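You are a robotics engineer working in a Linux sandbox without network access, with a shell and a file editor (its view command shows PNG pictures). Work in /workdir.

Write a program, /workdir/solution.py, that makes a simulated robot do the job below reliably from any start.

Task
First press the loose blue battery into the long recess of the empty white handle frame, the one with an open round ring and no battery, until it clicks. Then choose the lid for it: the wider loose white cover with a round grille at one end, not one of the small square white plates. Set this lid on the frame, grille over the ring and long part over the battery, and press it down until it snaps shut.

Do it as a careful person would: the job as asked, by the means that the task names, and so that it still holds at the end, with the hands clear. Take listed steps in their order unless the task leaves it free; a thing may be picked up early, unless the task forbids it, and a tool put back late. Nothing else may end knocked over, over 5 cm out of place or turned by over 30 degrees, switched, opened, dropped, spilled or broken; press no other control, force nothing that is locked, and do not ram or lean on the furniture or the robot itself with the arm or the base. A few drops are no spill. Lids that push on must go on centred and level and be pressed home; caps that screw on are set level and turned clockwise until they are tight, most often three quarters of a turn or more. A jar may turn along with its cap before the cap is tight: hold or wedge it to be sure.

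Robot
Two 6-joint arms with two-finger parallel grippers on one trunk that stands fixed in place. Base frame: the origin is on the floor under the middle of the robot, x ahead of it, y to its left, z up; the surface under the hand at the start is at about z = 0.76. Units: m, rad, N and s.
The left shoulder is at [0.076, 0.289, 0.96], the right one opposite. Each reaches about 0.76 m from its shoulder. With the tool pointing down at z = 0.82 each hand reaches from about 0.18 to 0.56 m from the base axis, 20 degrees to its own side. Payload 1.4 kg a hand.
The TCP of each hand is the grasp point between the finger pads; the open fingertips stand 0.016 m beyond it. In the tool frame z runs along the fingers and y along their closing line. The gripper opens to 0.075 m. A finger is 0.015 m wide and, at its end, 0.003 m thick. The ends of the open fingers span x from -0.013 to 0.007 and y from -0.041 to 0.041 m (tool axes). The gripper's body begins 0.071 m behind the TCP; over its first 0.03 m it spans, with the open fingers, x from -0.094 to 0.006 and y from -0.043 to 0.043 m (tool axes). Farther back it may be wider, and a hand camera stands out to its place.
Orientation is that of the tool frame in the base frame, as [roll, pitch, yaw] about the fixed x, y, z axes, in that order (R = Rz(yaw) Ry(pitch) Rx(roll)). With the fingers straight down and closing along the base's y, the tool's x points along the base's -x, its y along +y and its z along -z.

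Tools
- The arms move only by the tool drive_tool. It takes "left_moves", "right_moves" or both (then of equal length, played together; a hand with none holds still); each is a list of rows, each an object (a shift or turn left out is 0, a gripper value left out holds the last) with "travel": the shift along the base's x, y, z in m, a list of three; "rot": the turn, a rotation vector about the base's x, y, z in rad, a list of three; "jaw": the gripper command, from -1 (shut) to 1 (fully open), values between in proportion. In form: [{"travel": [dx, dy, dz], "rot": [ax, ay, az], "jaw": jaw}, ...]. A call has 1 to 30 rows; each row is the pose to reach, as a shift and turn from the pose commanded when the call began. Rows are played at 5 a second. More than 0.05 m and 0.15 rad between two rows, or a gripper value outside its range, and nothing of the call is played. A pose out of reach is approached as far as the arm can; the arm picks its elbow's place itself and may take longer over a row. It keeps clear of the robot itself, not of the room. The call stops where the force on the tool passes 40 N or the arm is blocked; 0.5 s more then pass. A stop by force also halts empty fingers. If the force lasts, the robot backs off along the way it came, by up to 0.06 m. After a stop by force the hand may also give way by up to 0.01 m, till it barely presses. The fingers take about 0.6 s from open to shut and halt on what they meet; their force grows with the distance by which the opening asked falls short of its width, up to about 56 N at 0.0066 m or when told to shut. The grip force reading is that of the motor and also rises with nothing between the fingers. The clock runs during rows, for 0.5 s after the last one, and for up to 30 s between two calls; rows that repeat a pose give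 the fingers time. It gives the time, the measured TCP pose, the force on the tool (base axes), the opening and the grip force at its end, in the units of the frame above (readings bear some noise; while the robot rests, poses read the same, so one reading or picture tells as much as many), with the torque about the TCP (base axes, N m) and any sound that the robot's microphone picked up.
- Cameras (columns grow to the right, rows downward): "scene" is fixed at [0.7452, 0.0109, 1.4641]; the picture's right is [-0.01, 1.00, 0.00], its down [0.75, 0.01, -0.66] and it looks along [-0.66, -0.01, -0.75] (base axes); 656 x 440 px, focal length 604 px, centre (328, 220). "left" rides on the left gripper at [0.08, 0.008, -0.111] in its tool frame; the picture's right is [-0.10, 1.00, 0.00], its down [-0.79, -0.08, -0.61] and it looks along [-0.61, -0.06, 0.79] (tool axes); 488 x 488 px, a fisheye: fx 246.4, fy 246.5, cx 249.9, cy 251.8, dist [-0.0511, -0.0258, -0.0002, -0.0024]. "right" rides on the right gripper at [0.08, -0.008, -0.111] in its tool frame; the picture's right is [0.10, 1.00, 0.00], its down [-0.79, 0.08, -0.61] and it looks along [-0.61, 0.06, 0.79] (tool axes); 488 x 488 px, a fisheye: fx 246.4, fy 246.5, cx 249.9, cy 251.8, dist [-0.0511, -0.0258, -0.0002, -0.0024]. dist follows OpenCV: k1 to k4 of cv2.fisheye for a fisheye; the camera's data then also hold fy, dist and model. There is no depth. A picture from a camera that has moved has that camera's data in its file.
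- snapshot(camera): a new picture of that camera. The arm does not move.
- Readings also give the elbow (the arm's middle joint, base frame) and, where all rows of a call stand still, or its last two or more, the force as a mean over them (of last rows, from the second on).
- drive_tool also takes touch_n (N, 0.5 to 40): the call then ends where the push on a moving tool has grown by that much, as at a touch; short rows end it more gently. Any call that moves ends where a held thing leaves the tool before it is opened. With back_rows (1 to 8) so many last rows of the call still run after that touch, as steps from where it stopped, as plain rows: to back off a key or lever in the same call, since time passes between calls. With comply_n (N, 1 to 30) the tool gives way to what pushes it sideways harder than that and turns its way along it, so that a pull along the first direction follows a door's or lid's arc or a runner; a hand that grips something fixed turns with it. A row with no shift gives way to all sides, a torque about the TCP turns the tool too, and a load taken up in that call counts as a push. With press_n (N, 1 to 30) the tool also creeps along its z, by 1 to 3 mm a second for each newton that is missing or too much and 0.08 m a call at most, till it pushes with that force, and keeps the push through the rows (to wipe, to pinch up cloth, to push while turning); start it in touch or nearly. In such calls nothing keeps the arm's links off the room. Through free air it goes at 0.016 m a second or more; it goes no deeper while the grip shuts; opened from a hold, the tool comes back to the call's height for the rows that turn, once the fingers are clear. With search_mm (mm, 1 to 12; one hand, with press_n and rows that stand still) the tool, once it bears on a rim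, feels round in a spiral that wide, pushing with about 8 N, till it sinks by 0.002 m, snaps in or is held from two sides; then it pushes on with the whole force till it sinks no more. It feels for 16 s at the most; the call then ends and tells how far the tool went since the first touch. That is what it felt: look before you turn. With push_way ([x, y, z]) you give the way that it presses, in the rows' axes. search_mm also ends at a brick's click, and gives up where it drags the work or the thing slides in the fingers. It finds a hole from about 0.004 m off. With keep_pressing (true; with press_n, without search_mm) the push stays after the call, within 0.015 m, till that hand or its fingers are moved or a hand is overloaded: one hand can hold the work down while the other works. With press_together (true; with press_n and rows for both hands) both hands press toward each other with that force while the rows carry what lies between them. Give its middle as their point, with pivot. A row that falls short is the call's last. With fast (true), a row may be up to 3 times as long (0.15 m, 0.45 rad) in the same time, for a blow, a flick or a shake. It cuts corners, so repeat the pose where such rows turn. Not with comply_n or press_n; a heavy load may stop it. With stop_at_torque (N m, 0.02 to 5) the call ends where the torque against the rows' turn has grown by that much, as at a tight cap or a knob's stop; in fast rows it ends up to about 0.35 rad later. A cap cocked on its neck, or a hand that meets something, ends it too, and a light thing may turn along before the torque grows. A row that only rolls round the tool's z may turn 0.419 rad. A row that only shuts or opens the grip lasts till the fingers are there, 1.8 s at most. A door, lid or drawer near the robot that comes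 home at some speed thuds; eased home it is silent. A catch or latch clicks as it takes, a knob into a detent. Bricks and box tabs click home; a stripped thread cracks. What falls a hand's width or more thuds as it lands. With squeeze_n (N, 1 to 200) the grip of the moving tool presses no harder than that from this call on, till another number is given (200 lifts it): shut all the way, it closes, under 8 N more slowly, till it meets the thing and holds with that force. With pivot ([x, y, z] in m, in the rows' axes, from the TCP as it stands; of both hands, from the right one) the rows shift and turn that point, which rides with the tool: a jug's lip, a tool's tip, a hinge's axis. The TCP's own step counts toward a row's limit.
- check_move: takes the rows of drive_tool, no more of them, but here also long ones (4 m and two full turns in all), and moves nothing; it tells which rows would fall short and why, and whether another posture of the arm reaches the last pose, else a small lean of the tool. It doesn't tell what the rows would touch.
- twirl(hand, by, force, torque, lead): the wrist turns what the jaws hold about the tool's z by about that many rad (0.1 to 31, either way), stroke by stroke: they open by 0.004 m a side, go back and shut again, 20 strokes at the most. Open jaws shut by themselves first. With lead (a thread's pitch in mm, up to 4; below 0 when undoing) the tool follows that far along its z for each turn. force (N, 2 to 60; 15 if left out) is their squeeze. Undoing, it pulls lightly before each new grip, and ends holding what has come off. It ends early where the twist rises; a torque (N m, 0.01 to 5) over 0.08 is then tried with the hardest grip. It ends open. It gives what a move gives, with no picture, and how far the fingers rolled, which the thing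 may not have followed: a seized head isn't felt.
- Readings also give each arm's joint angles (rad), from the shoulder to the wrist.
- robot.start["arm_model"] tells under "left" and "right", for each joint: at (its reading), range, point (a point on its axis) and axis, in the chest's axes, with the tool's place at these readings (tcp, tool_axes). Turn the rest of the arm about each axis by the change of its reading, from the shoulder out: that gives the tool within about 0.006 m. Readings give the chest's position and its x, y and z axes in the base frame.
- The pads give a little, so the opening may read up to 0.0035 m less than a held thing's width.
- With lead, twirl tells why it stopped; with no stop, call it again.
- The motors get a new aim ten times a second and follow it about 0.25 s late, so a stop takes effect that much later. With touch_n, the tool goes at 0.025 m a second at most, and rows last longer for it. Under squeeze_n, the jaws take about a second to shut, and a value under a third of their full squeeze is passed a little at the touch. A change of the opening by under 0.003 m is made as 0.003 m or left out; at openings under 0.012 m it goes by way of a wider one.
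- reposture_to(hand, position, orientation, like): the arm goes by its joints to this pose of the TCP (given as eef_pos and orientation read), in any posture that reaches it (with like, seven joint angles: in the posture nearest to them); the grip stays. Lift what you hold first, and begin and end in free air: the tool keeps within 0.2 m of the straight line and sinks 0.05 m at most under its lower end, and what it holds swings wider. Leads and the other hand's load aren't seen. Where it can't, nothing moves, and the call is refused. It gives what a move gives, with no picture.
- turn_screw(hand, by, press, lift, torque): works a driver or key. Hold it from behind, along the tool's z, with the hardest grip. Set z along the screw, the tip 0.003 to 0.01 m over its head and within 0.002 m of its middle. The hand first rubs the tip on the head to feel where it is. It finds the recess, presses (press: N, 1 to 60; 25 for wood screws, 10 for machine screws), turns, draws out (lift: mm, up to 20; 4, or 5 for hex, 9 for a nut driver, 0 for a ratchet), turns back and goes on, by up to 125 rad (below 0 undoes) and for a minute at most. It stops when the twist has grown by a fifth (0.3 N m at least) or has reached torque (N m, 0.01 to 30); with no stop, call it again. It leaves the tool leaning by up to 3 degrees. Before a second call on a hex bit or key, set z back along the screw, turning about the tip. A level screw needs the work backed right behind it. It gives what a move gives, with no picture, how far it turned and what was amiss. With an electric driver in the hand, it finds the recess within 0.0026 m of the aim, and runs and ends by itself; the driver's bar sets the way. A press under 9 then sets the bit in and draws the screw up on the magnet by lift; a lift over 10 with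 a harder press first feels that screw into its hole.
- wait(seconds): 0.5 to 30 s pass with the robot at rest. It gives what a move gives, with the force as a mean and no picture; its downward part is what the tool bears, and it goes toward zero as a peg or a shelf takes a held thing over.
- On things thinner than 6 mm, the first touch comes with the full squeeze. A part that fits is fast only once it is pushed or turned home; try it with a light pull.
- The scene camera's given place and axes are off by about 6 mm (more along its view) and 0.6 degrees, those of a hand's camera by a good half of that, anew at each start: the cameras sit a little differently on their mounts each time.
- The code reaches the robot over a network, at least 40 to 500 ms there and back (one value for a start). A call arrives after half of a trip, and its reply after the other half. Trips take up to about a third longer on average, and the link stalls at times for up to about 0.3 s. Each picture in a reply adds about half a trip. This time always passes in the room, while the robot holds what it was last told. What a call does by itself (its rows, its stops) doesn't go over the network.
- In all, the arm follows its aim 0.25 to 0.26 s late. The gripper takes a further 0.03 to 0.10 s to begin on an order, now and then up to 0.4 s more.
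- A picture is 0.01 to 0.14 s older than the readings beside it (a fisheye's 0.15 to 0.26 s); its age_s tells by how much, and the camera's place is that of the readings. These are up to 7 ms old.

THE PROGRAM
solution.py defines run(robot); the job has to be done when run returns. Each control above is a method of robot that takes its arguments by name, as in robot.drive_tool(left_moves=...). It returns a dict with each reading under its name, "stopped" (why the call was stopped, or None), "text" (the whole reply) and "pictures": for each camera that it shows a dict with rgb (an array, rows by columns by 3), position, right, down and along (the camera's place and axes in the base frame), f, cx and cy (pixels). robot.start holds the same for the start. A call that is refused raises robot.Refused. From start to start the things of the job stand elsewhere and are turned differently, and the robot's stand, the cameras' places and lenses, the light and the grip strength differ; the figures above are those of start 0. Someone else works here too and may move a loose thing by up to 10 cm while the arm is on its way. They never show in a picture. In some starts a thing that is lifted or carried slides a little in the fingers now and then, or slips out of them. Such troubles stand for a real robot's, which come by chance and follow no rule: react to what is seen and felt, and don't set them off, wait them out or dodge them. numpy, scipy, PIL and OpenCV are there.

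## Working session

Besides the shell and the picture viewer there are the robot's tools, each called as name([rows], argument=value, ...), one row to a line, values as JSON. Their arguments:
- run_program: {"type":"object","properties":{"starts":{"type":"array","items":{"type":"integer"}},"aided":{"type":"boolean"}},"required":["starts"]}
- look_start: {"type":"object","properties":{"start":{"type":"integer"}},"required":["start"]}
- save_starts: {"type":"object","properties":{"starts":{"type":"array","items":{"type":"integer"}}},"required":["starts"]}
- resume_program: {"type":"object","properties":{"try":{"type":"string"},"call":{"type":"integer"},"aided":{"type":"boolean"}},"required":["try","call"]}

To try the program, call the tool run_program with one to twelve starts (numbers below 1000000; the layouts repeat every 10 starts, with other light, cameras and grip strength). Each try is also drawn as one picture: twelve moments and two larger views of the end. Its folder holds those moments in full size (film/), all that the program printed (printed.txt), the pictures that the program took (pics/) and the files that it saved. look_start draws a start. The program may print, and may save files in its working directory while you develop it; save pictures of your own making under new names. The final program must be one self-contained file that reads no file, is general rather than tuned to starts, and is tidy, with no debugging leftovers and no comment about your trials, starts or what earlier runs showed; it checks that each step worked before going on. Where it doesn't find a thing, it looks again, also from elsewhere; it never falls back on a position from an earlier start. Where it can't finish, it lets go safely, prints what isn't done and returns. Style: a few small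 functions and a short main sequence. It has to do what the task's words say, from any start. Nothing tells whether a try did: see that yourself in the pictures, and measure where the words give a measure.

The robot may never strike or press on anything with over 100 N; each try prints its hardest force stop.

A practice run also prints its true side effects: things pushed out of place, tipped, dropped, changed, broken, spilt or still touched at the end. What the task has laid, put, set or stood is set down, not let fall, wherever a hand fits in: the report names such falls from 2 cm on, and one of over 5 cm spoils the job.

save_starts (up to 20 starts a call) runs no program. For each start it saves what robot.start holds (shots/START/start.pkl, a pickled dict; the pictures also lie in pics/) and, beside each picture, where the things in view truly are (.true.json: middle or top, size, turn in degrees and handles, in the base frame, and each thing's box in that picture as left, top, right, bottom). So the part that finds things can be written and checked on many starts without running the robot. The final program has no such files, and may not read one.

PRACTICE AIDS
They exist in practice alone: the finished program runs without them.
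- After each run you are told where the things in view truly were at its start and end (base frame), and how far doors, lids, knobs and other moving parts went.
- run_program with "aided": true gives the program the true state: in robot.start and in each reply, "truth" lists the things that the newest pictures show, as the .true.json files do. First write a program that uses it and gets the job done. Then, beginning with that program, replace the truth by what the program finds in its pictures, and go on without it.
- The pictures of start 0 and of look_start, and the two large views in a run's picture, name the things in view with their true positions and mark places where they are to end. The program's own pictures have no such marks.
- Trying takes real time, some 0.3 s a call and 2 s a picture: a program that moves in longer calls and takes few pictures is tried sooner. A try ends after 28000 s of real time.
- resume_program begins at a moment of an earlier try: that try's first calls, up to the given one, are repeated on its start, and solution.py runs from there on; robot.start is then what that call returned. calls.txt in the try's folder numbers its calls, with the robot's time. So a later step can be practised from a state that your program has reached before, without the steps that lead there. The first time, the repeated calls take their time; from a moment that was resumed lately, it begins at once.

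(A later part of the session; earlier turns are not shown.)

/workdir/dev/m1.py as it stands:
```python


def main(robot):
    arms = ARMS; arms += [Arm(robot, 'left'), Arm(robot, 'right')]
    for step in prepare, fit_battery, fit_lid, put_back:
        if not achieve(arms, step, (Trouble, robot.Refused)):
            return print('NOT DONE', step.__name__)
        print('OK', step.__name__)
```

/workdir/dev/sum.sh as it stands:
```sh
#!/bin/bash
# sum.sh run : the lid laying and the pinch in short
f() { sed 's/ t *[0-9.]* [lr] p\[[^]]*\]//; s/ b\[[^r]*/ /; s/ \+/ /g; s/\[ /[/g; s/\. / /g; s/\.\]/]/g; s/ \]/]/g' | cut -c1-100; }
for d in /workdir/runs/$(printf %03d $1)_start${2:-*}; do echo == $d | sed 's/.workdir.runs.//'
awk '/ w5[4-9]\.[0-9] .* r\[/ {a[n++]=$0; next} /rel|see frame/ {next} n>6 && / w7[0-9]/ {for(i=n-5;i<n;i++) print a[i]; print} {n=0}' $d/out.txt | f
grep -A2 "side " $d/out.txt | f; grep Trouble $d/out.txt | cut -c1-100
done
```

```bash
cd /workdir; bash dev/sum.sh 54
```

```text
== 054_start10
 94 off[1 2 4] F[-0 -1 1] w58.7 F[299 4] 179 r[-37.6 4.2 44] y0 t7 z9 
 96 off[0 0 4] F[-0 -1 1] w58.7 F[299 4] 179 r[-37.5 1.2 33] y0 t8 z-3 
 97 off[-5 -4 4] F[-4 -4 2] w58.7 F[298 5] 178 r[-39.5 0.4 31] y1 t7 z-3 
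 98 off[-6 -3 4] F[-2 -3 2] w58.7 F[298 6] 177 r[-45.5 -0.7 31] y2 t7 z-3 
 99 off[-3 1 5] F[-2 -4 2] w58.7 F[299 5] 179 r[-49.5 0 26] y0 t2 z-1 
100 off[-3 1 5] F[-1 0 -0] w74.6 F[299 5] 179 r[-50.5 0 24] y0 t0 z-1 
 side c0.86 #30 [-0.5 -10.3 2.9 mm | 1.0 -0.9 4.1 deg]
116 off[-2 -2 2] F[-0 -2 1] w74.6 F[298 7] -176 r[-51.1 -9 52] y0 t44 z10 
117 off[-1 -1 2] F[-1 -1 1] w24.8 ['heard: snap'] F[299 8] -176 r[-50.1 -9.1 53] y0 t44 z10
== 054_start11
 99 off[1 2 5] F[0 -0 2] w58.8 F[298 11] -176 r[-37.5 0 43] y-1 t7 z9 
101 off[1 2 4] F[-1 -3 1] w58.8 F[298 12] -175 r[-37.4 0.8 33] y-2 t8 z-3 
102 off[-3 -3 4] F[-2 -3 1] w58.8 F[298 11] -175 r[-40.7 -3 32] y-2 t8 z-3 
103 off[-5 -4 3] F[-2 -4 1] w58.8 F[299 11] -174 r[-43.5 -0.8 32] y-3 t8 z-3 
104 off[-1 -0 5] F[-4 -6 1] w58.8 F[299 12] -175 r[-50.6 -1.1 29] y-2 t2 z2 
105 off[-0 0 5] F[-1 -3 2] w74.7 F[299 12] -175 r[-50.7 -2.1 29] y-2 t7 z-1 
 side c0.81 #32 [-0.1 -15.8 14.5 mm | 7.3 -1.4 3.1 deg]
121 off[-2 -1 3] F[-3 -3 1] w74.7 F[302 6] -173 r[-51.2 -14.1 68] y-1 t50 z26
122 off[-1 -0 3] F[-3 -2 0] w24.4 ['heard: snap'] F[302 10] -174 r[-50.5 -9.2 66] y0 t50 z23
== 054_start14
 81 off[0 2 5] F[-0 0 2] w58.7 F[303 6] -178 r[-35.5 0.4 43] y0 t7 z9 
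 83 off[-1 3 6] F[-2 0 1] w58.7 F[303 6] -178 r[-37.5 0.5 32] y0 t7 z-2 
 84 off[-5 -3 4] F[-4 -5 2] w58.7 F[302 6] -179 r[-40.5 -2.2 31] y1 t7 z-4 
 85 off[-7 -4 4] F[-3 -4 3] w58.7 F[302 5] -177 r[-46.5 -0.3 30] y-2 t7 z-3 
 86 off[-4 -0 9] F[-3 -2 2] w58.7 F[303 6] -178 r[-50.5 -0 29] y-1 t2 z3 
 87 off[1 1 7] F[-2 -1 2] w74.5 F[304 7] -178 r[-49.5 0.9 28] y-1 t3 z0 
 side c0.68 #29 [4.7 2.4 -11.3 mm | -5.1 3.0 -6.0 deg]
103 off[-2 -2 2] F[-1 -1 2] w74.5 F[294 10] 176 r[-49.7 -10.9 58] y0 t44 z15
104 off[1 -2 0] F[-0 0 1] w24.8 ['heard: snap'] F[295 14] 176 r[-48.9 -8.8 59] y0 t44 z17
Trouble: the covered frame didn't get to its place.
Trouble: the covered frame didn't get to its place.
Trouble: the covered frame didn't get to its place.
Trouble: the covered frame didn't get to its place.
== 054_start15
 80 off[2 2 5] F[-1 -1 1] w58.9 F[303 -6] -179 r[-37.5 0.8 42] y0 t8 z7 
 82 off[-0 3 6] F[-1 -2 2] w58.9 F[302 -7] -178 r[-38.5 -0.5 32] y0 t8 z-3 
 83 off[-5 -4 5] F[-4 -4 2] w58.9 F[302 -7] -179 r[-39.5 -1.2 31] y1 t8 z-4 
 84 off[-6 -5 5] F[-4 -5 2] w58.9 F[302 -8] -177 r[-45.5 -0.3 31] y-1 t7 z-4 
 85 off[-2 -1 8] F[-2 -1 2] w58.9 F[303 -7] -177 r[-50.4 0.9 29] y-2 t2 z2 
 86 off[-1 -2 5] F[-3 -2 1] w74.9 F[303 -7] -177 r[-50.4 0.9 27] y-1 t3 z-2 
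 side c0.60 #28 [4.1 9.2 5.7 mm | -0.4 -1.7 0.7 deg]
102 off[-2 -2 2] F[-4 -2 2] w74.9 F[296 -8] -179 r[-50.7 -12 61] y0 t42 z22
103 off[0 -0 3] F[-3 -2 2] w24.9 ['heard: snap'] F[297 -5] -179 r[-49.7 -9 60] y0 t42 z21
```

```bash
cd /workdir; ls dev; wc -l dev/c*.py dev/m1.py dev/hooks.py dev/dbg.py; cat dev/mk.sh
```

```text
a.npy
base.py
c1_geom.py
c2_parts.py
c3_arm.py
c4_steps.py
crop.py
dbg.py
e1.py
e10.py
e11.py
e12.py
e13.py
e14.py
e15.py
e16.py
e17.py
e18.py
e19.py
e2.py
e20.py
e21.py
e22.py
e22a.py
e22b.py
e23.py
e24.py
e25.py
e26.py
e27.py
e28.py
e29.py
e3.py
e30.py
e31.py
e32.py
e4.py
e5.py
e6.py
e7.py
e8.py
e9.py
frame_fit.pkl
hooks.py
kin.py
lib.py
lid_fit.pkl
m1.py
mk.sh
models.py
old
plot.py
rep.sh
show.py
sum.sh
t1.py
t10.py
t11.py
t12.py
t13.py
t14.py
t15.py
t16.py
t17.py
t18.py
t19.py
t2.py
t3.py
t4.py
t5.py
t6.py
t7.py
t8.py
t9.py
vis.py
x.py
  177 dev/c1_geom.py
  144 dev/c2_parts.py
  191 dev/c3_arm.py
  407 dev/c4_steps.py
    6 dev/crop.py
    8 dev/m1.py
   59 dev/hooks.py
   26 dev/dbg.py
 1018 total
#!/bin/bash
# mk.sh exp.py [run call]
cd /workdir/dev; cat c1_geom.py c2_parts.py dbg.py hooks.py c3_arm.py c4_steps.py "$1" > ../solution.py
if [ -n "$2" ]; then python3 - "$2" "$3" >> ../solution.py <<'P'
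import sys,glob,pickle,base64,zlib
a=sys.argv[1].split(':')
S=pickle.load(open(glob.glob(f'/workdir/runs/{int(a[0]):03d}_'+('start'+a[1] if a[1:] else '*')+'/states.pkl')[0],'rb'))
print('\nRESUME = pickle.loads(zlib.decompress(base64.b64decode(%r)))'%base64.b64encode(zlib.compress(pickle.dumps(S[int(sys.argv[2])]))))
P
fi
python3 -m py_compile ../solution.py
```

```bash
cd /workdir; cat dev/c1_geom.py dev/c2_parts.py
```

```text
import copy
from collections import namedtuple
from contextlib import suppress
from itertools import product

import cv2
import numpy as np
from numpy.linalg import inv, norm
from scipy.ndimage import map_coordinates
from scipy.spatial.transform import Rotation

MM, DEG = 1e-3, np.pi / 180
TABLE = 0.76
WORK_AREA = (0.12, 0.62), (-0.44, 0.44)


# ---------------------------------------------------------------- poses (4 x 4 matrices)

def pose(R=np.eye(3), p=(0, 0, 0)):
    T = np.eye(4)
    T[:3, :3], T[:3, 3] = R, p
    return T


def turn(w):
    return cv2.Rodrigues(np.array(w, float))[0]


def shift(x=0.0, y=0.0, z=0.0):
    return pose(p=(x, y, z))


def spin(x=0.0, y=0.0, z=0.0):
    return pose(turn((x, y, z)))


def apply(T, points):
    return np.asarray(points) @ T[:3, :3].T + T[:3, 3]


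def gap(A, B):
    """Shift and rotation vector that lead from pose A to pose B."""
    return np.r_[B[:3, 3] - A[:3, 3], Rotation.from_matrix(B[:3, :3] @ A[:3, :3].T).as_rotvec()]


def heading(T):
    return np.arctan2(T[1, 0], T[0, 0])


def unit(v):
    return v / (norm(v, axis=-1, keepdims=True) + 1e-12)


DOWN = spin(y=np.pi)


# ---------------------------------------------------------------- pictures

def sample(image, uv):
    return map_coordinates(image, [uv[..., 1], uv[..., 0]], order=1)


def greenness(rgb):
    return rgb @ np.float32([-0.5, 1, -0.5])


def blueness(rgb):
    return rgb @ np.float32([-0.62, -0.62, 0.88]) - 8


class View:
    """A picture with its lens and the camera's pose T."""

    def __init__(self, pic):
        self.rgb = pic["rgb"].astype(np.float32)
        self.light = self.rgb.mean(-1)
        self.mat = greenness(self.rgb) > 0.1 * self.light + 3
        self.light /= np.median(self.light[self.mat])   # 1 is the mat's usual brightness
        axes = np.array([pic["right"], pic["down"], pic["along"]]).T
        self.T = pose(Rotation.from_matrix(axes).as_matrix(), pic["position"])
        self.f, self.c = np.array([pic["f"], pic.get("fy", pic["f"])]), np.array([pic["cx"], pic["cy"]])
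        self.lens = [*pic["dist"][::-1], 1] if pic.get("model") == "fisheye" else None
        self.clear = np.ones(self.rgb.shape[:2], np.uint8)
        if self.lens:
            v, u = np.indices(self.clear.shape)
            self.clear[np.hypot(u - self.c[0], v - self.c[1]) > 0.975 * self.f[0]] = 0

    def without(self, shape, T, margin):
        """This view with a shape's place, and so many pixels round it, left out."""
        view = copy.copy(self)
        view.clear = self.clear * (1 - cv2.dilate(shape.mask(self, inv(self.T) @ T), np.ones((2 * margin + 1,) * 2)))
        return view

    def project(self, P):
        r = np.hypot(P[..., 0], P[..., 1]) + 1e-12
        if self.lens:
            angle = np.minimum(np.arctan2(r, P[..., 2]), 1.35)
            d = angle * np.polyval(self.lens, angle ** 2)
        else:
            d = r / np.maximum(P[..., 2], 0.01)
        return P[..., :2] * (d / r)[..., None] * self.f + self.c

    def rays(self, uv):
        m = (uv - self.c) / self.f
        angle = d = norm(m, axis=-1, keepdims=True) + 1e-12
        for _ in range(10):
            angle = d / np.polyval(self.lens, angle ** 2) if self.lens else np.arctan(d)
        return np.concatenate([m * np.sin(angle) / d, np.cos(angle)], -1)


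# ---------------------------------------------------------------- shapes of the parts (built in mm)

def path(corners, steps):
    """A closed outline through the corners, each side cut into so many steps."""
    corners = np.array(corners, float)
    return np.concatenate([np.linspace(a, b, n, endpoint=False)
                           for a, b, n in zip(corners, np.roll(corners, -1, 0), steps)])


def revolve(profile, n=60):
    (r, z), a = profile.T, np.linspace(0, 2 * np.pi, n + 1)[:, None]
    return np.stack([r * np.cos(a), r * np.sin(a), z + 0 * a], -1)


def extrude(profile, x0, x1, n):
    rings = [np.c_[np.full(len(profile), x), profile] for x in np.linspace(x0, x1, n + 1)]
    return np.array([0 * rings[0] + rings[0].mean(0), *rings, 0 * rings[0] + rings[-1].mean(0)])


class Shape:
    """A surface of quads, made of swept grids, that knows its outline in a view."""

    def __init__(self, *grids, bare_ends=False):
        quads, ends, pairs = [], [], []
        for g in grids:
            g, h = g * MM, np.roll(g, -1, 1) * MM
            q = np.stack([g[:-1], g[1:], h[1:], h[:-1]], 2)
            face = sum(map(len, quads)) + np.arange(q[..., 0, 0].size).reshape(q.shape[:2])
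            q = q.reshape(-1, 4, 3)
            outward = (np.cross(q[:, 2] - q[:, 0], q[:, 3] - q[:, 1]) * q.mean(1)).sum() > 0
            quads.append(q if outward else q[:, ::-1])
            for a, b, i, j in (g[:-1], g[1:], face, np.roll(face, 1, 1)), (g[1:-1], h[1:-1], face[:-1], face[1:]):
                ends.append(np.stack([a, b], 2).reshape(-1, 2, 3))
                pairs.append(np.c_[i.ravel(), j.ravel()])
        self.quads, self.ends, self.pairs = map(np.concatenate, (quads, ends, pairs))
        q = self.quads
        self.normals = unit(np.cross(q[:, 2] - q[:, 0], q[:, 3] - q[:, 1]))
        self.shown = ~(bare_ends & (abs(self.normals[:, 0]) > 0.9))
        self.middle = (q.min((0, 1)) + q.max((0, 1))) / 2

    def facing(self, T):
        return self.shown & (((inv(T)[:3, 3] - self.quads.mean(1)) * self.normals).sum(1) > 0)

    def mask(self, view, T, zoom=1):
        return paint(view.project(apply(T, self.quads[self.facing(T)])) * zoom, np.multiply(view.clear.shape, zoom))

    def outline(self, view, T):
        """Points of the outline: on the shape, in the picture, their outward normals and weights."""
        sides = self.facing(T)[self.pairs]
        rim = np.flatnonzero(sides[:, 0] != sides[:, 1])
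        P = self.ends[rim].mean(1)
        uv = view.project(apply(T, P))
        along = np.diff(view.project(apply(T, self.ends[rim])), axis=1)[:, 0]
        n = unit(along[:, ::-1] * [1, -1])
        out = view.project(apply(T, P + MM * self.normals[self.pairs[rim]].sum(1))) - uv
        n *= np.sign((n * out).sum(1))[:, None]
        inside = self.mask(view, T, 2)
        free = sample(inside, 2 * (uv + 1.2 * n)) + sample(inside, 2 * (uv + 3.5 * n)) == 0
        self.rim = rim[free]  # DEV
        return P[free], uv[free], n[free], np.minimum(norm(along[free], axis=1) / 5, 1)


def paint(polygons, size):
    mask = np.zeros(size, np.uint8)
    for corners in np.round(polygons * 16).astype(np.int32):
        cv2.fillConvexPoly(mask, corners, 1, shift=4)
    return mask


def shell(half, rim, corner, back):
    """Cross-section of half a handle: open at the height rim, with rounded corners toward its back."""
    a = np.linspace(0, np.pi / 2, 6)
    rise = corner[1] * np.sign(rim - back)
    side = np.r_[np.c_[half - corner[0] * (1 - np.sin(a)), back + rise * (1 - np.cos(a))], [[half, rim]]]
    return path([*side, *side[::-1] * [-1, 1]], [1] * 6 + [12] + [1] * 6 + [6])


class Part:
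    def __init__(self, name, shape, rest, least, blue=False):
        self.name, self.shape, self.rest, self.blue = name, shape, rest, blue
        self.least = least  # the least shares of its outline and of its area that a picture has to match
        self.at = None      # its pose when it was last seen
        self.home = None    # where it lay when it was first touched

    def touch(self):
        self.home = self.at if self.home is None else self.home

    def lying(self, x, y, yaw):
        return shift(x, y, TABLE) @ spin(z=yaw) @ self.rest

    def cover(self, view):
        """+1 where the picture has this part's colour, -1 where it has the mat's, else 0."""
        own = blueness(view.rgb) > 0 if self.blue else ~view.mat & (view.light > 0.8)
        return (own.astype(np.float32) - (view.mat & ~own)) * view.clear


# The frame's and the lid's origins lie on the ring's axis, and x points from the handle's tail to the ring.
SEAM = 13.6   # the height at which the lid meets the frame
FRAME_GRIDS = (revolve(path([(22.8, 9.5), (27.4, 9.5), (26.8, 17.5), (22.8, 17.5)], [1, 2, 1, 2])),
               extrude(shell(17.5, SEAM, (8.2, 11.5), 0), -130, -23, 40))
LID_GRIDS = (revolve(path([(0.1, 0), (29.7, 0), (30.3, 34.3), (29.1, 35.3), (0.1, 35.3)], [1, 12, 1, 1, 1])),
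             extrude(shell(17.8, 0, (10, 10), 14), -127, -22, 40),
             extrude(path([(-10.8, 10), (10.8, 10), (10.8, 14), (-10.8, 14)], [8, 1, 8, 1]), -131, -125, 2))
FRAME = Part("frame", Shape(*FRAME_GRIDS), np.eye(4), (0.75, 0.4))
LID = Part("lid", Shape(*LID_GRIDS), shift(z=13 * MM) @ spin(y=-6 * DEG), (0.65, 0.65))
FAN = Part("covered frame", Shape(*FRAME_GRIDS, *(grid + [0, 0, SEAM] for grid in LID_GRIDS)), np.eye(4), (0.55, 0.7))
BATTERY = Part("battery", Shape(extrude(revolve(np.array([[9.2, 0]]), 32)[:-1, 0, :2], -33.5, 33.5, 26), bare_ends=True),
               shift(z=9 * MM), (0.72, 0.6), blue=True)


# ---------------------------------------------------------------- fitting shapes to pictures

def find_edges(view, part, uv, n, reach):
    """How far along each normal the part's colour ends, and where such an edge was found."""
    t = np.arange(-reach - 3, reach + 3.01, 0.5)
    xy = uv[:, None] + t[None, :, None] * n[:, None]
    colour, clear = np.stack([sample(c, xy) for c in cv2.split(view.rgb)], -1), sample(view.clear, xy)
    level = colour - 0.8 * colour.mean(-1, keepdims=True) if part.blue else greenness(colour)[..., None]
    k = np.arange(6, len(t) - 6)
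    (inner, outer), (within, without) = ([np.mean([a[:, k + side * j] for j in (3, 4, 5)], 0) for side in (-1, 1)]
                                         for a in (level, colour))
    if part.blue:
        good = (blueness(within) > 0) & (blueness(without) < 0.5 * blueness(within))
    else:
        good = ((outer - inner > 9) & (inner < 0.45 * outer))[..., 0] & (within.mean(-1) > 40)
    good &= (clear[:, k - 3] > 0) & (clear[:, k + 5] > 0)
    rise = (sum(level[:, k + j] - level[:, k - j] for j in (1, 2, 3, 4)) * unit(outer - inner)).sum(-1)
    score = good * rise * (1 - 0.3 * abs(t[k]) / reach)
    i, best = np.arange(len(uv)), score.argmax(1)
    low, step = inner[i, best], (outer - inner)[i, best]
    beyond = ((level[i[:, None], k[best, None] + np.arange(-3, 4)].sum(1) - 7 * low) * step).sum(1)
    return t[k[best]] + (3.5 - beyond / np.maximum((step * step).sum(1), 1)) / 2, score[i, best] > 0


def slopes(view, points, n, centre):
    """How far outline points move along their normals as the part shifts and turns about centre."""
    at = view.project(points)
    G = np.stack([((view.project(points + 1e-5 * d) - at) * n).sum(1) / 1e-5 for d in np.eye(3)], 1)
    return np.c_[G, np.cross(points - centre, G)], at


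def fit(view, part, guess, doubt=(20 * MM, 3 * DEG), reaches=(12, 8, 5, 3, 2, 2)):
    """The part's pose near guess that suits the picture best, and the share of its outline that agrees."""
    middle = shift(*part.shape.middle)
    T = start = inv(view.T) @ guess @ middle
    prior = np.repeat(1 / np.square(doubt), 3)
    for reach in reaches:
        P, uv, n, weight = part.shape.outline(view, T @ inv(middle))
        offset, found = find_edges(view, part, uv, n, reach)
        telling = found | part.blue | (sample(view.light, uv + 2 * n) > 0.6)   # in deep shade a missing edge says little
        in_view = (weight * np.where(telling, 1, 0.3))[sample(view.clear, uv + 2 * n) > 0].sum()
        if found.sum() < 12:
            return guess, 0.0
        P, goal, n, weight = P[found] - middle[:3, 3], (uv + offset[:, None] * n)[found], n[found], weight[found]
        for _ in range(4):
            J, at = slopes(view, apply(T, P), n, T[:3, 3])
            if part.blue:   # the battery looks the same however it rolls
                J[:, 3:] -= np.outer(J[:, 3:] @ T[:3, 0], T[:3, 0])
            miss = ((goal - at) * n).sum(1)
            w = weight / (1 + (miss / (0.2 * reach)) ** 2) / (0.35 * reach) ** 2
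            step = np.linalg.solve(J.T @ (J * w[:, None]) + np.diag(prior), J.T @ (w * miss) + prior * gap(T, start))
            T = pose(turn(step[3:]) @ T[:3, :3], T[:3, 3] + step[:3])
    fit.last = dict(e=part.shape.rim[found], goal=goal, nn=n, w=weight, r=miss, seen=in_view)  # DEV
    return view.T @ T @ inv(middle), weight[abs(miss) < 1].sum() / max(in_view, 15)


def track(view, part, guess, doubt):
    """Like fit, but from several guesses if the first doesn't lead to a good match."""
    T, share = fit(view, part, guess, doubt, (8, 5, 3, 2, 2))
    if share < 0.88:
        nearby = [guess @ shift(*d) for d in np.r_[np.zeros((1, 3)), np.eye(3), -np.eye(3)] * 8 * MM]
        T, share = max([(T, share)] + [fit(view, part, near, doubt) for near in nearby], key=lambda result: result[1])
    note('fit', view=view, part=part, T=T, share=share)  # DEV
    return T, share


def candidates(view, part, cell=2 * MM, count=3):
    """Likely resting poses, by matching the part's footprint to the picture laid flat on the table."""
    x, y = np.meshgrid(*(np.arange(a - 0.09, b + 0.09, cell) for a, b in WORK_AREA))
    middle = apply(part.rest, part.shape.middle)
    uv = view.project(apply(inv(view.T), np.stack([x, y, 0 * x + TABLE + middle[2]], -1)))
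    flat = cv2.remap(part.cover(view), uv.astype(np.float32), None, cv2.INTER_LINEAR)
    yaws, scores = np.arange(0, 180 if part.blue else 360, 8) * DEG, []
    for yaw in yaws:
        corners = apply(spin(z=yaw), apply(part.rest, part.shape.quads) - middle)
        foot = paint(corners[..., :2] / cell + 50, (101, 101)).astype(np.float32)
        around = cv2.dilate(foot, np.ones((9, 9))) - foot
        scores.append(cv2.filter2D(flat, -1, foot / foot.sum() - around / around.sum(), borderType=0))
    scores = np.array(scores)
    for _ in range(count):
        k, i, j = np.unravel_index(scores.argmax(), scores.shape)
        if scores[k, i, j] < 0.7:
            return
        yield part.lying(x[i, j], y[i, j], yaws[k]) @ shift(*-middle[:2])
        scores[np.cos(yaws - yaws[k]) > 0, max(i - 25, 0):i + 25, max(j - 25, 0):j + 25] = 0


def detect(view, part):
    """The part's pose, looked for in the whole picture, and the share of its outline that agrees; else None and 0."""
    best, best_share = None, 0
    for guess in candidates(view, part):
        T, share = fit(view, part, guess, (20 * MM, 4 * DEG), (12, 10, 8, 5, 3, 2))
        body = part.shape.mask(view, inv(view.T) @ T)
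        filled = (part.cover(view) * body).sum() / max(body.sum(), 1)
        detect.log.append((round(float(share), 2), round(float(filled), 2)))  # DEV
        if share > max(best_share, part.least[0]) and filled > part.least[1] and abs(T[2, 3] - guess[2, 3]) < 45 * MM:
            best, best_share = T, share
    return best, best_share


detect.log = []  # DEV
```

```bash
cd /workdir; cat dev/c3_arm.py dev/hooks.py dev/dbg.py dev/m1.py
```

```text
# ---------------------------------------------------------------- the arms

class Trouble(Exception):
    """A step didn't work."""


class Arm:
    """One arm and its camera. Poses are true ones: the readings, corrected by what the camera has seen."""

    JOINTS = [0, 1, 3, 4, 5, 6]
    PLAY = np.array([0.22, 0.7, 0.3, 0.2, 0.35, 0.35]) * DEG    # how far friction holds each joint back
    TIP = np.array([6, 2, 16]) * MM                             # a fingertip's point, from its inner face
    snapped = False                                             # whether a snap has been heard

    def __init__(self, robot, side):
        self.robot, self.side, self.reply = robot, side, robot.start
        model, chest = robot.start["arm_model"][side], robot.start["chest position"]
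        self.zero, axes, points, self.limits = (np.array(model[k])[self.JOINTS] for k in ("at", "axis", "point", "range"))
        self.axes, self.points = unit(axes), points + chest
        self.tool = pose(Rotation.from_matrix(np.transpose(model["tool_axes"])).as_matrix(), np.add(model["tcp"], chest))
        self.aim = self.read()
        self.tilt, self.offset = np.eye(3), np.zeros(3)
        self.load = self.held = None   # the part in the hand, and its pose there
        self.wide = self.opening()     # how far the fingers open to let go
        self.mount = inv(self.read()) @ View(robot.start["pictures"][side]).T

    def read(self):
        R = Rotation.from_euler("xyz", self.reply[self.side + "_orientation"]).as_matrix()
        return pose(R, self.reply[self.side + "_eef_pos"])

    def opening(self):
        return self.reply[self.side + "_grip_width"]

    def azimuth(self, T):
        d = T[:3, 3] - self.points[0]
        return turn((0, 0, np.arctan2(d[1], d[0])))

    def pose(self):
        T = self.read()
        A = self.azimuth(T)
        return pose(A @ self.tilt @ A.T @ T[:3, :3], T[:3, 3] + A @ self.offset)

    def as_read(self, T):
        A = self.azimuth(T)
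        for _ in range(2):
            A = self.azimuth(shift(*-A @ self.offset) @ T)
        return pose(A @ self.tilt.T @ A.T @ T[:3, :3], T[:3, 3] - A @ self.offset)

    def correct(self, true):
        """From now on take the present readings to mean this pose."""
        T = self.read()
        A = self.azimuth(T)
        self.tilt, self.offset = A.T @ true[:3, :3] @ T[:3, :3].T @ A, A.T @ (true[:3, 3] - T[:3, 3])

    def forward(self, q):
        """The tool's pose at these joint angles, and its Jacobian."""
        T, lines = np.eye(4), []
        for axis, point, angle in zip(self.axes, self.points, q - self.zero):
            lines.append((T[:3, :3] @ axis, apply(T, point)))
            R = turn(axis * angle)
            T = T @ pose(R, point - R @ point)
        T = T @ self.tool
        return T, np.array([np.r_[np.cross(a, T[:3, 3] - p), a] for a, p in lines]).T

    def solve(self, T, spare=1.5 * DEG):
        """Joint angles for a pose in the readings' terms; None if it is out of reach."""
        q = np.array([0, 0.6, 1.2, 1.2, np.pi / 2, 0])
        q[0] = self.zero[0] + self.axes[0, 2] * heading(self.azimuth(T) @ self.azimuth(self.tool).T)
        q[5] = gap(self.forward(q)[0], T)[3:] @ self.forward(q)[1][3:, 5]
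        for _ in range(40):
            now, J = self.forward(q)
            miss = gap(now, T)
            if norm(miss) < 1e-5:
                return q
            step = np.linalg.solve(J.T @ J + 1e-5 * np.eye(6), J.T @ miss)
            q = np.clip(q + step / max(1, 3 * norm(step)), self.limits[:, 0] + spare, self.limits[:, 1] - spare)
        return None

    def room(self, T):
        """How far the joints stay from their limits at a pose; below 0 if it is out of reach."""
        q = self.solve(self.as_read(T))
        return -1 if q is None else min(np.min(q - self.limits[:, 0]), np.min(self.limits[:, 1] - q), 25 * DEG)

    def call(self, control, **arguments):
        reply = getattr(self.robot, control)(**arguments)
        Arm.snapped |= "snap" in reply.get("heard", "")
        return reply

    def rows(self, aims, **more):
        return {self.side + "_moves": [{"travel": g[:3].tolist(), "rot": g[3:].tolist(), **more}
                                       for g in (gap(self.aim, T) for T in aims)]}

    def drive(self, aims, jaw={}, **options):
        """Play these aims as rows."""
        self.reply = self.call("drive_tool", **self.rows(aims, **jaw), **options)
        stop = self.reply["stopped"] or ("out of reach" if "out of reach" in self.reply["text"] else None)
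        off = gap(aims[-1], self.read())  # DEV
        self.aim = self.read() if stop else aims[-1]
        note('drive', self, rows=len(aims), jaw=jaw, options=options, off=off)  # DEV
        if stop:   # the aim is left somewhere on the way: set it to where the hand is
            with suppress(self.robot.Refused):
                self.call("reposture_to", hand=self.side, position=self.reply[self.side + "_eef_pos"],
                          orientation=self.reply[self.side + "_orientation"], like=self.reply[self.side + "_joint angles"])
            raise Trouble(f"the {self.side} arm was stopped: {stop}")

    def way(self, stations, pace, swing):
        """Aims that lead through these joint positions, the tool on straight lines between them."""
        q, aims = self.solve(self.aim, -3 * DEG), []
        if q is None:
            q = np.array(self.reply[self.side + "_joint angles"])[self.JOINTS]
        for goal in stations:
            (A, J), B, change = self.forward(q), self.forward(goal)[0], goal - q
            n = int(max(norm(gap(A, B)[:3]) / pace, 1.2 * abs(change).max() / swing, norm(J[3:] @ change) / swing)) + 1
            aims += [pose(self.forward(q + change * s)[0][:3, :3], A[:3, 3] + (B - A)[:3, 3] * s) for s in np.arange(1, n + 1) / n]
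            q = goal
        return aims

    def follow(self, stations, pace, rest):
        aims = self.way(stations, pace, 0.12)
        aims += aims[-1:] * rest
        for i in range(0, len(aims), 22):
            self.drive(aims[i:i + 22])

    def can(self, poses):
        """Whether the hand gets through these poses without meeting the robot's body."""
        aims = self.way([self.joints_for(T) for T in poses], 1.0, 0.8)
        return "fall short" not in self.robot.check_move(**self.rows(aims[-30:]))["text"]

    def joints_for(self, T):
        q = self.solve(self.as_read(T))
        if q is None:
            raise Trouble(f"the {self.side} hand doesn't reach {T[:3, 3].round(3)}")
        return q

    def go(self, *poses, pace=30 * MM):
        self.follow([self.joints_for(T) for T in poses], pace, rest=1)

    def steer(self, T):
        """Move a short way exactly: each joint is aimed past its goal by what its friction holds it back."""
        now, goal = self.solve(self.read(), -3 * DEG), self.joints_for(T)
        lead = self.PLAY * np.clip((goal - now) / (0.15 * DEG), -1, 1)
        self.follow([now + 0.7 * lead, goal + lead], 5 * MM, rest=2)

    def slide(self, travel, pace=10 * MM, rest=1):
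        """Move the aim straight by a vector."""
        n = int(norm(travel) / pace) + 1
        self.drive([shift(*np.multiply(travel, min(i / n, 1))) @ self.aim for i in range(1, n + 1 + rest)])

    def grip(self, width, force=200):
        self.drive([self.aim] * 4, {"jaw": float(np.clip(width / 0.0375 - 1, -1, 1))}, squeeze_n=force)

    def open(self, width=None):
        self.wide, self.load = width or self.wide, None
        self.grip(self.wide)

    def look(self):
        picture = self.call("snapshot", camera=self.side)["pictures"][self.side]
        view = View(picture)
        view.T = self.pose() @ self.mount
        w = self.opening() / 2 / MM
        for side in (-1, 1):
            corners = np.array([(x, side * (w + y), z) for x, y, z in FINGER]) * MM
            hull = cv2.convexHull(view.project(apply(inv(self.mount), corners)).astype(np.float32))
            view.clear[paint([hull[:, 0]] * np.ones(1), view.clear.shape) > 0] = 0
        note('look', self, picture=picture, view=view)  # DEV
        return view

    def calibrate(self):
        """Find where the camera sits on its mount, from the tips of the open fingers in its picture."""
        view, half = self.look(), self.opening() / 2 + self.TIP[1]
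        tips = np.array([(self.TIP[0], side * half, self.TIP[2]) for side in (-1, 1)])
        seen = []
        for u, v in np.round(view.project(apply(inv(self.mount), tips))).astype(int):
            patch = cv2.resize(cv2.GaussianBlur(view.rgb[v - 22:v + 26, u - 22:u + 22, 1], (0, 0), 0.6), None, fx=4, fy=4)
            dark = (patch < (np.percentile(patch, 4) + np.median(patch)) / 2).astype(np.uint8)
            dark = cv2.morphologyEx(dark, cv2.MORPH_OPEN, cv2.getStructuringElement(cv2.MORPH_ELLIPSE, (11, 11)))
            _, labels, stats, _ = cv2.connectedComponentsWithStats(dark)
            y, x = np.nonzero(labels == 1 + stats[1:, 4].argmax())
            seen.append((u - 22 + (x[y < y.min() + 12].mean() - 1.5) / 4, v - 22 + (y.min() - 1.5) / 4))
        rays = view.rays(np.array(seen)) @ self.mount[:3, :3].T
        ranges = np.linalg.lstsq(np.c_[-rays[0], rays[1]], tips[1] - tips[0], rcond=None)[0]
        places = tips - rays * ranges[:, None]
        if norm(places[0] - places[1]) > 1.2 * MM or norm(places[0] - self.mount[:3, 3]) > 16 * MM:
            return False
        self.mount = pose(self.mount[:3, :3], places.mean(0))
        return True


FINGER = [(7.5, -1, 17), (7.5, 4, 17), (-10, -1, 17), (8, 30, -60), (-50, -1, -60), (8, -1, -60)]


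LOG = []
def note(kind, arm=None, **k):
    if kind == 'drive':
        r = arm.reply; s = arm.side
        extra = [l for l in r['text'].split('\n') if l.split(':')[0].replace('left_', '').replace('right_', '') not in ('clock', 'eef_pos', 'orientation', 'contact_force', 'wrist_torque', 'grip_width', 'finger_force', 'joint angles', 'elbow', 'chest position', 'chest axes', 'mean force') and 'joints allow' not in l]
        print('%3d' % getattr(arm.robot, 'n', 0) + ' t%5.1f %s p%s off%s F%s w%.1f %s %s %s' % (r['clock'], s[0], (arm.pose()[:3, 3] * 1000).round(0), (k['off'][:3] * 1000).round(0), np.round(r[s + '_contact_force']), r[s + '_grip_width'] * 1000, '', str(extra)[:60] if extra else '', truth_text(r)))
        LOG.append(dict(kind=kind, side=s, reply={a: b for a, b in r.items() if a != 'pictures'}, aim=arm.aim, **k))
    elif kind == 'look':
        LOG.append(dict(kind=kind, side=arm.side, picture=k['picture'], T=k['view'].T.copy(), clear=np.packbits(k['view'].clear), read=arm.read(), mount=arm.mount.copy(), opening=arm.opening(), fits=[]))
    elif kind == 'fit':
        [l for l in LOG if l['kind'] == 'look'][-1]['fits'].append((k['part'].name, inv(k['view'].T) @ k['T'], k['share']))
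def save_log(): pickle.dump(LOG, open('log.pkl', 'wb'))
def logged_view(l):
    v = View(l['picture']); v.T = l['T']; v.clear = np.unpackbits(l['clear'])[:v.clear.size].reshape(v.clear.shape); return v
PARTS = {p.name: p for p in (FRAME, LID, BATTERY, FAN)}
def truth_text(r):
    th = r.get('truth')
    F = true_pose(th, FRAME) if th else None
    if F is None: return ''
    return 'F%s %d ' % ((F[:2, 3] * 1000).round(), round(heading(F) / DEG)) + ' '.join('%s%s y%d t%d z%d' % (t['name'][0], (apply(inv(F), t['centre']) * 1000).round(1), round((t['yaw'] + 90 - heading(F) / DEG + 90) % 180 - 90), t['tilt'], round(t['foot_top_z'][0] * 1000 - 760)) for t in th if t['name'] in ('battery cell', 'rear shell') and norm(t['centre'] - F[:3, 3]) < 0.115)
def shares(): return ' '.join('%s%.2f' % (n[0], s) for n, T, s in [l for l in LOG if l['kind'] == 'look'][-1]['fits']) + ' #%d' % (len([l for l in LOG if l['kind'] == 'look']) - 1)


import base64, zlib
STATES = {}
ARMS = []
RESUME = None
class Spy:
    """Counts the calls and keeps the program's state before each."""
    def __init__(self, robot): self._r, self.n = robot, (RESUME or {}).get('n', 0)
    def __getattr__(self, k):
        v = getattr(self._r, k)
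        if k in ('start', 'Refused'): return v
        def call(*a, **kw):
            STATES[self.n] = dict(n=self.n, snapped=Arm.snapped, parts={n: (p.at, p.home) for n, p in PARTS.items()}, arms=[{k: (x.name if isinstance(x, Part) else {a: b for a, b in x.items() if a not in ('pictures', 'truth')} if k == 'reply' else x) for k, x in a.__dict__.items() if k != 'robot'} for a in ARMS])
            self.n += 1
            return v(*a, **kw)
        return call
def restore(robot):
    for d in RESUME['arms']:
        a = Arm.__new__(Arm); a.__dict__.update(d); a.robot = robot; a.load = PARTS.get(d['load']); ARMS.append(a)
    for n, T in RESUME['parts'].items(): PARTS[n].at, PARTS[n].home = T
    Arm.snapped = RESUME['snapped']
    return ARMS
def dev_run(robot, main):
    robot = Spy(robot)
    import sys, traceback
    real = sys.stdout; sys.stdout = open('out.txt', 'w')
    try: main(robot)
    except Exception: traceback.print_exc(file=sys.stdout); traceback.print_exc(limit=-2, file=real)
    finally:
        sys.stdout.close(); sys.stdout = real
        print(''.join(l for l in open('out.txt') if l[0].isupper())[-600:])
        try: robot.__getattr__('snapshot')(camera='scene')
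        except Exception: pass
        save_log(); pickle.dump(STATES, open('states.pkl', 'wb'))
def run(robot): dev_run(robot, main)


import pickle, json
def draw(view, items, box=None, k=3, centre=None):
    im = cv2.resize(view.rgb[..., ::-1].astype(np.uint8), None, fx=k, fy=k, interpolation=cv2.INTER_CUBIC)
    cl = cv2.resize(view.clear, None, fx=k, fy=k, interpolation=cv2.INTER_NEAREST)
    im[(cl - cv2.erode(cl, np.ones((3, 3)))) > 0] = (255, 255, 0)
    allp = []
    for (part, T), col in zip(items, [(0, 0, 255), (0, 255, 255), (255, 0, 255)]):
        e, uv, n, _ = part.shape.outline(view, inv(view.T) @ T); allp.append(uv)
        for p in uv: cv2.circle(im, tuple(np.round(((p + 0.5) * k - 0.5) * 16).astype(int)), 16, col, -1, cv2.LINE_AA, 4)
    if box:
        if centre is None: allp = np.concatenate(allp); centre = (allp.max(0) + allp.min(0)) / 2
        im = cv2.getRectSubPix(im, box, (float(centre[0] * k), float(centre[1] * k)))
    return im
def montage(ims, cols, path):
    ims = list(ims)
    while len(ims) % cols: ims.append(ims[0] * 0)
    cv2.imwrite(path, np.vstack([np.hstack(ims[i:i + cols]) for i in range(0, len(ims), cols)]))
NAMES = {'frame': 'handle frame', 'lid': 'rear shell', 'battery': 'battery cell'}
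def true_pose(things, part):
    t = [t for t in things if t['name'] == NAMES[part.name]]
    if not t: return None
    t = t[0]; T = part.lying(t['centre'][0], t['centre'][1], (t['yaw'] + 90) * DEG)
    return T @ shift({'frame': 0.0515, 'lid': 0.051, 'battery': 0}[part.name])
def fmt(g): return '[%6.1f %6.1f %6.1f mm | %5.1f %5.1f %5.1f deg]' % (*(g[:3] * 1000), *(g[3:] / DEG))


def main(robot):
    arms = ARMS; arms += [Arm(robot, 'left'), Arm(robot, 'right')]
    for step in prepare, fit_battery, fit_lid, put_back:
        if not achieve(arms, step, (Trouble, robot.Refused)):
            return print('NOT DONE', step.__name__)
        print('OK', step.__name__)
```

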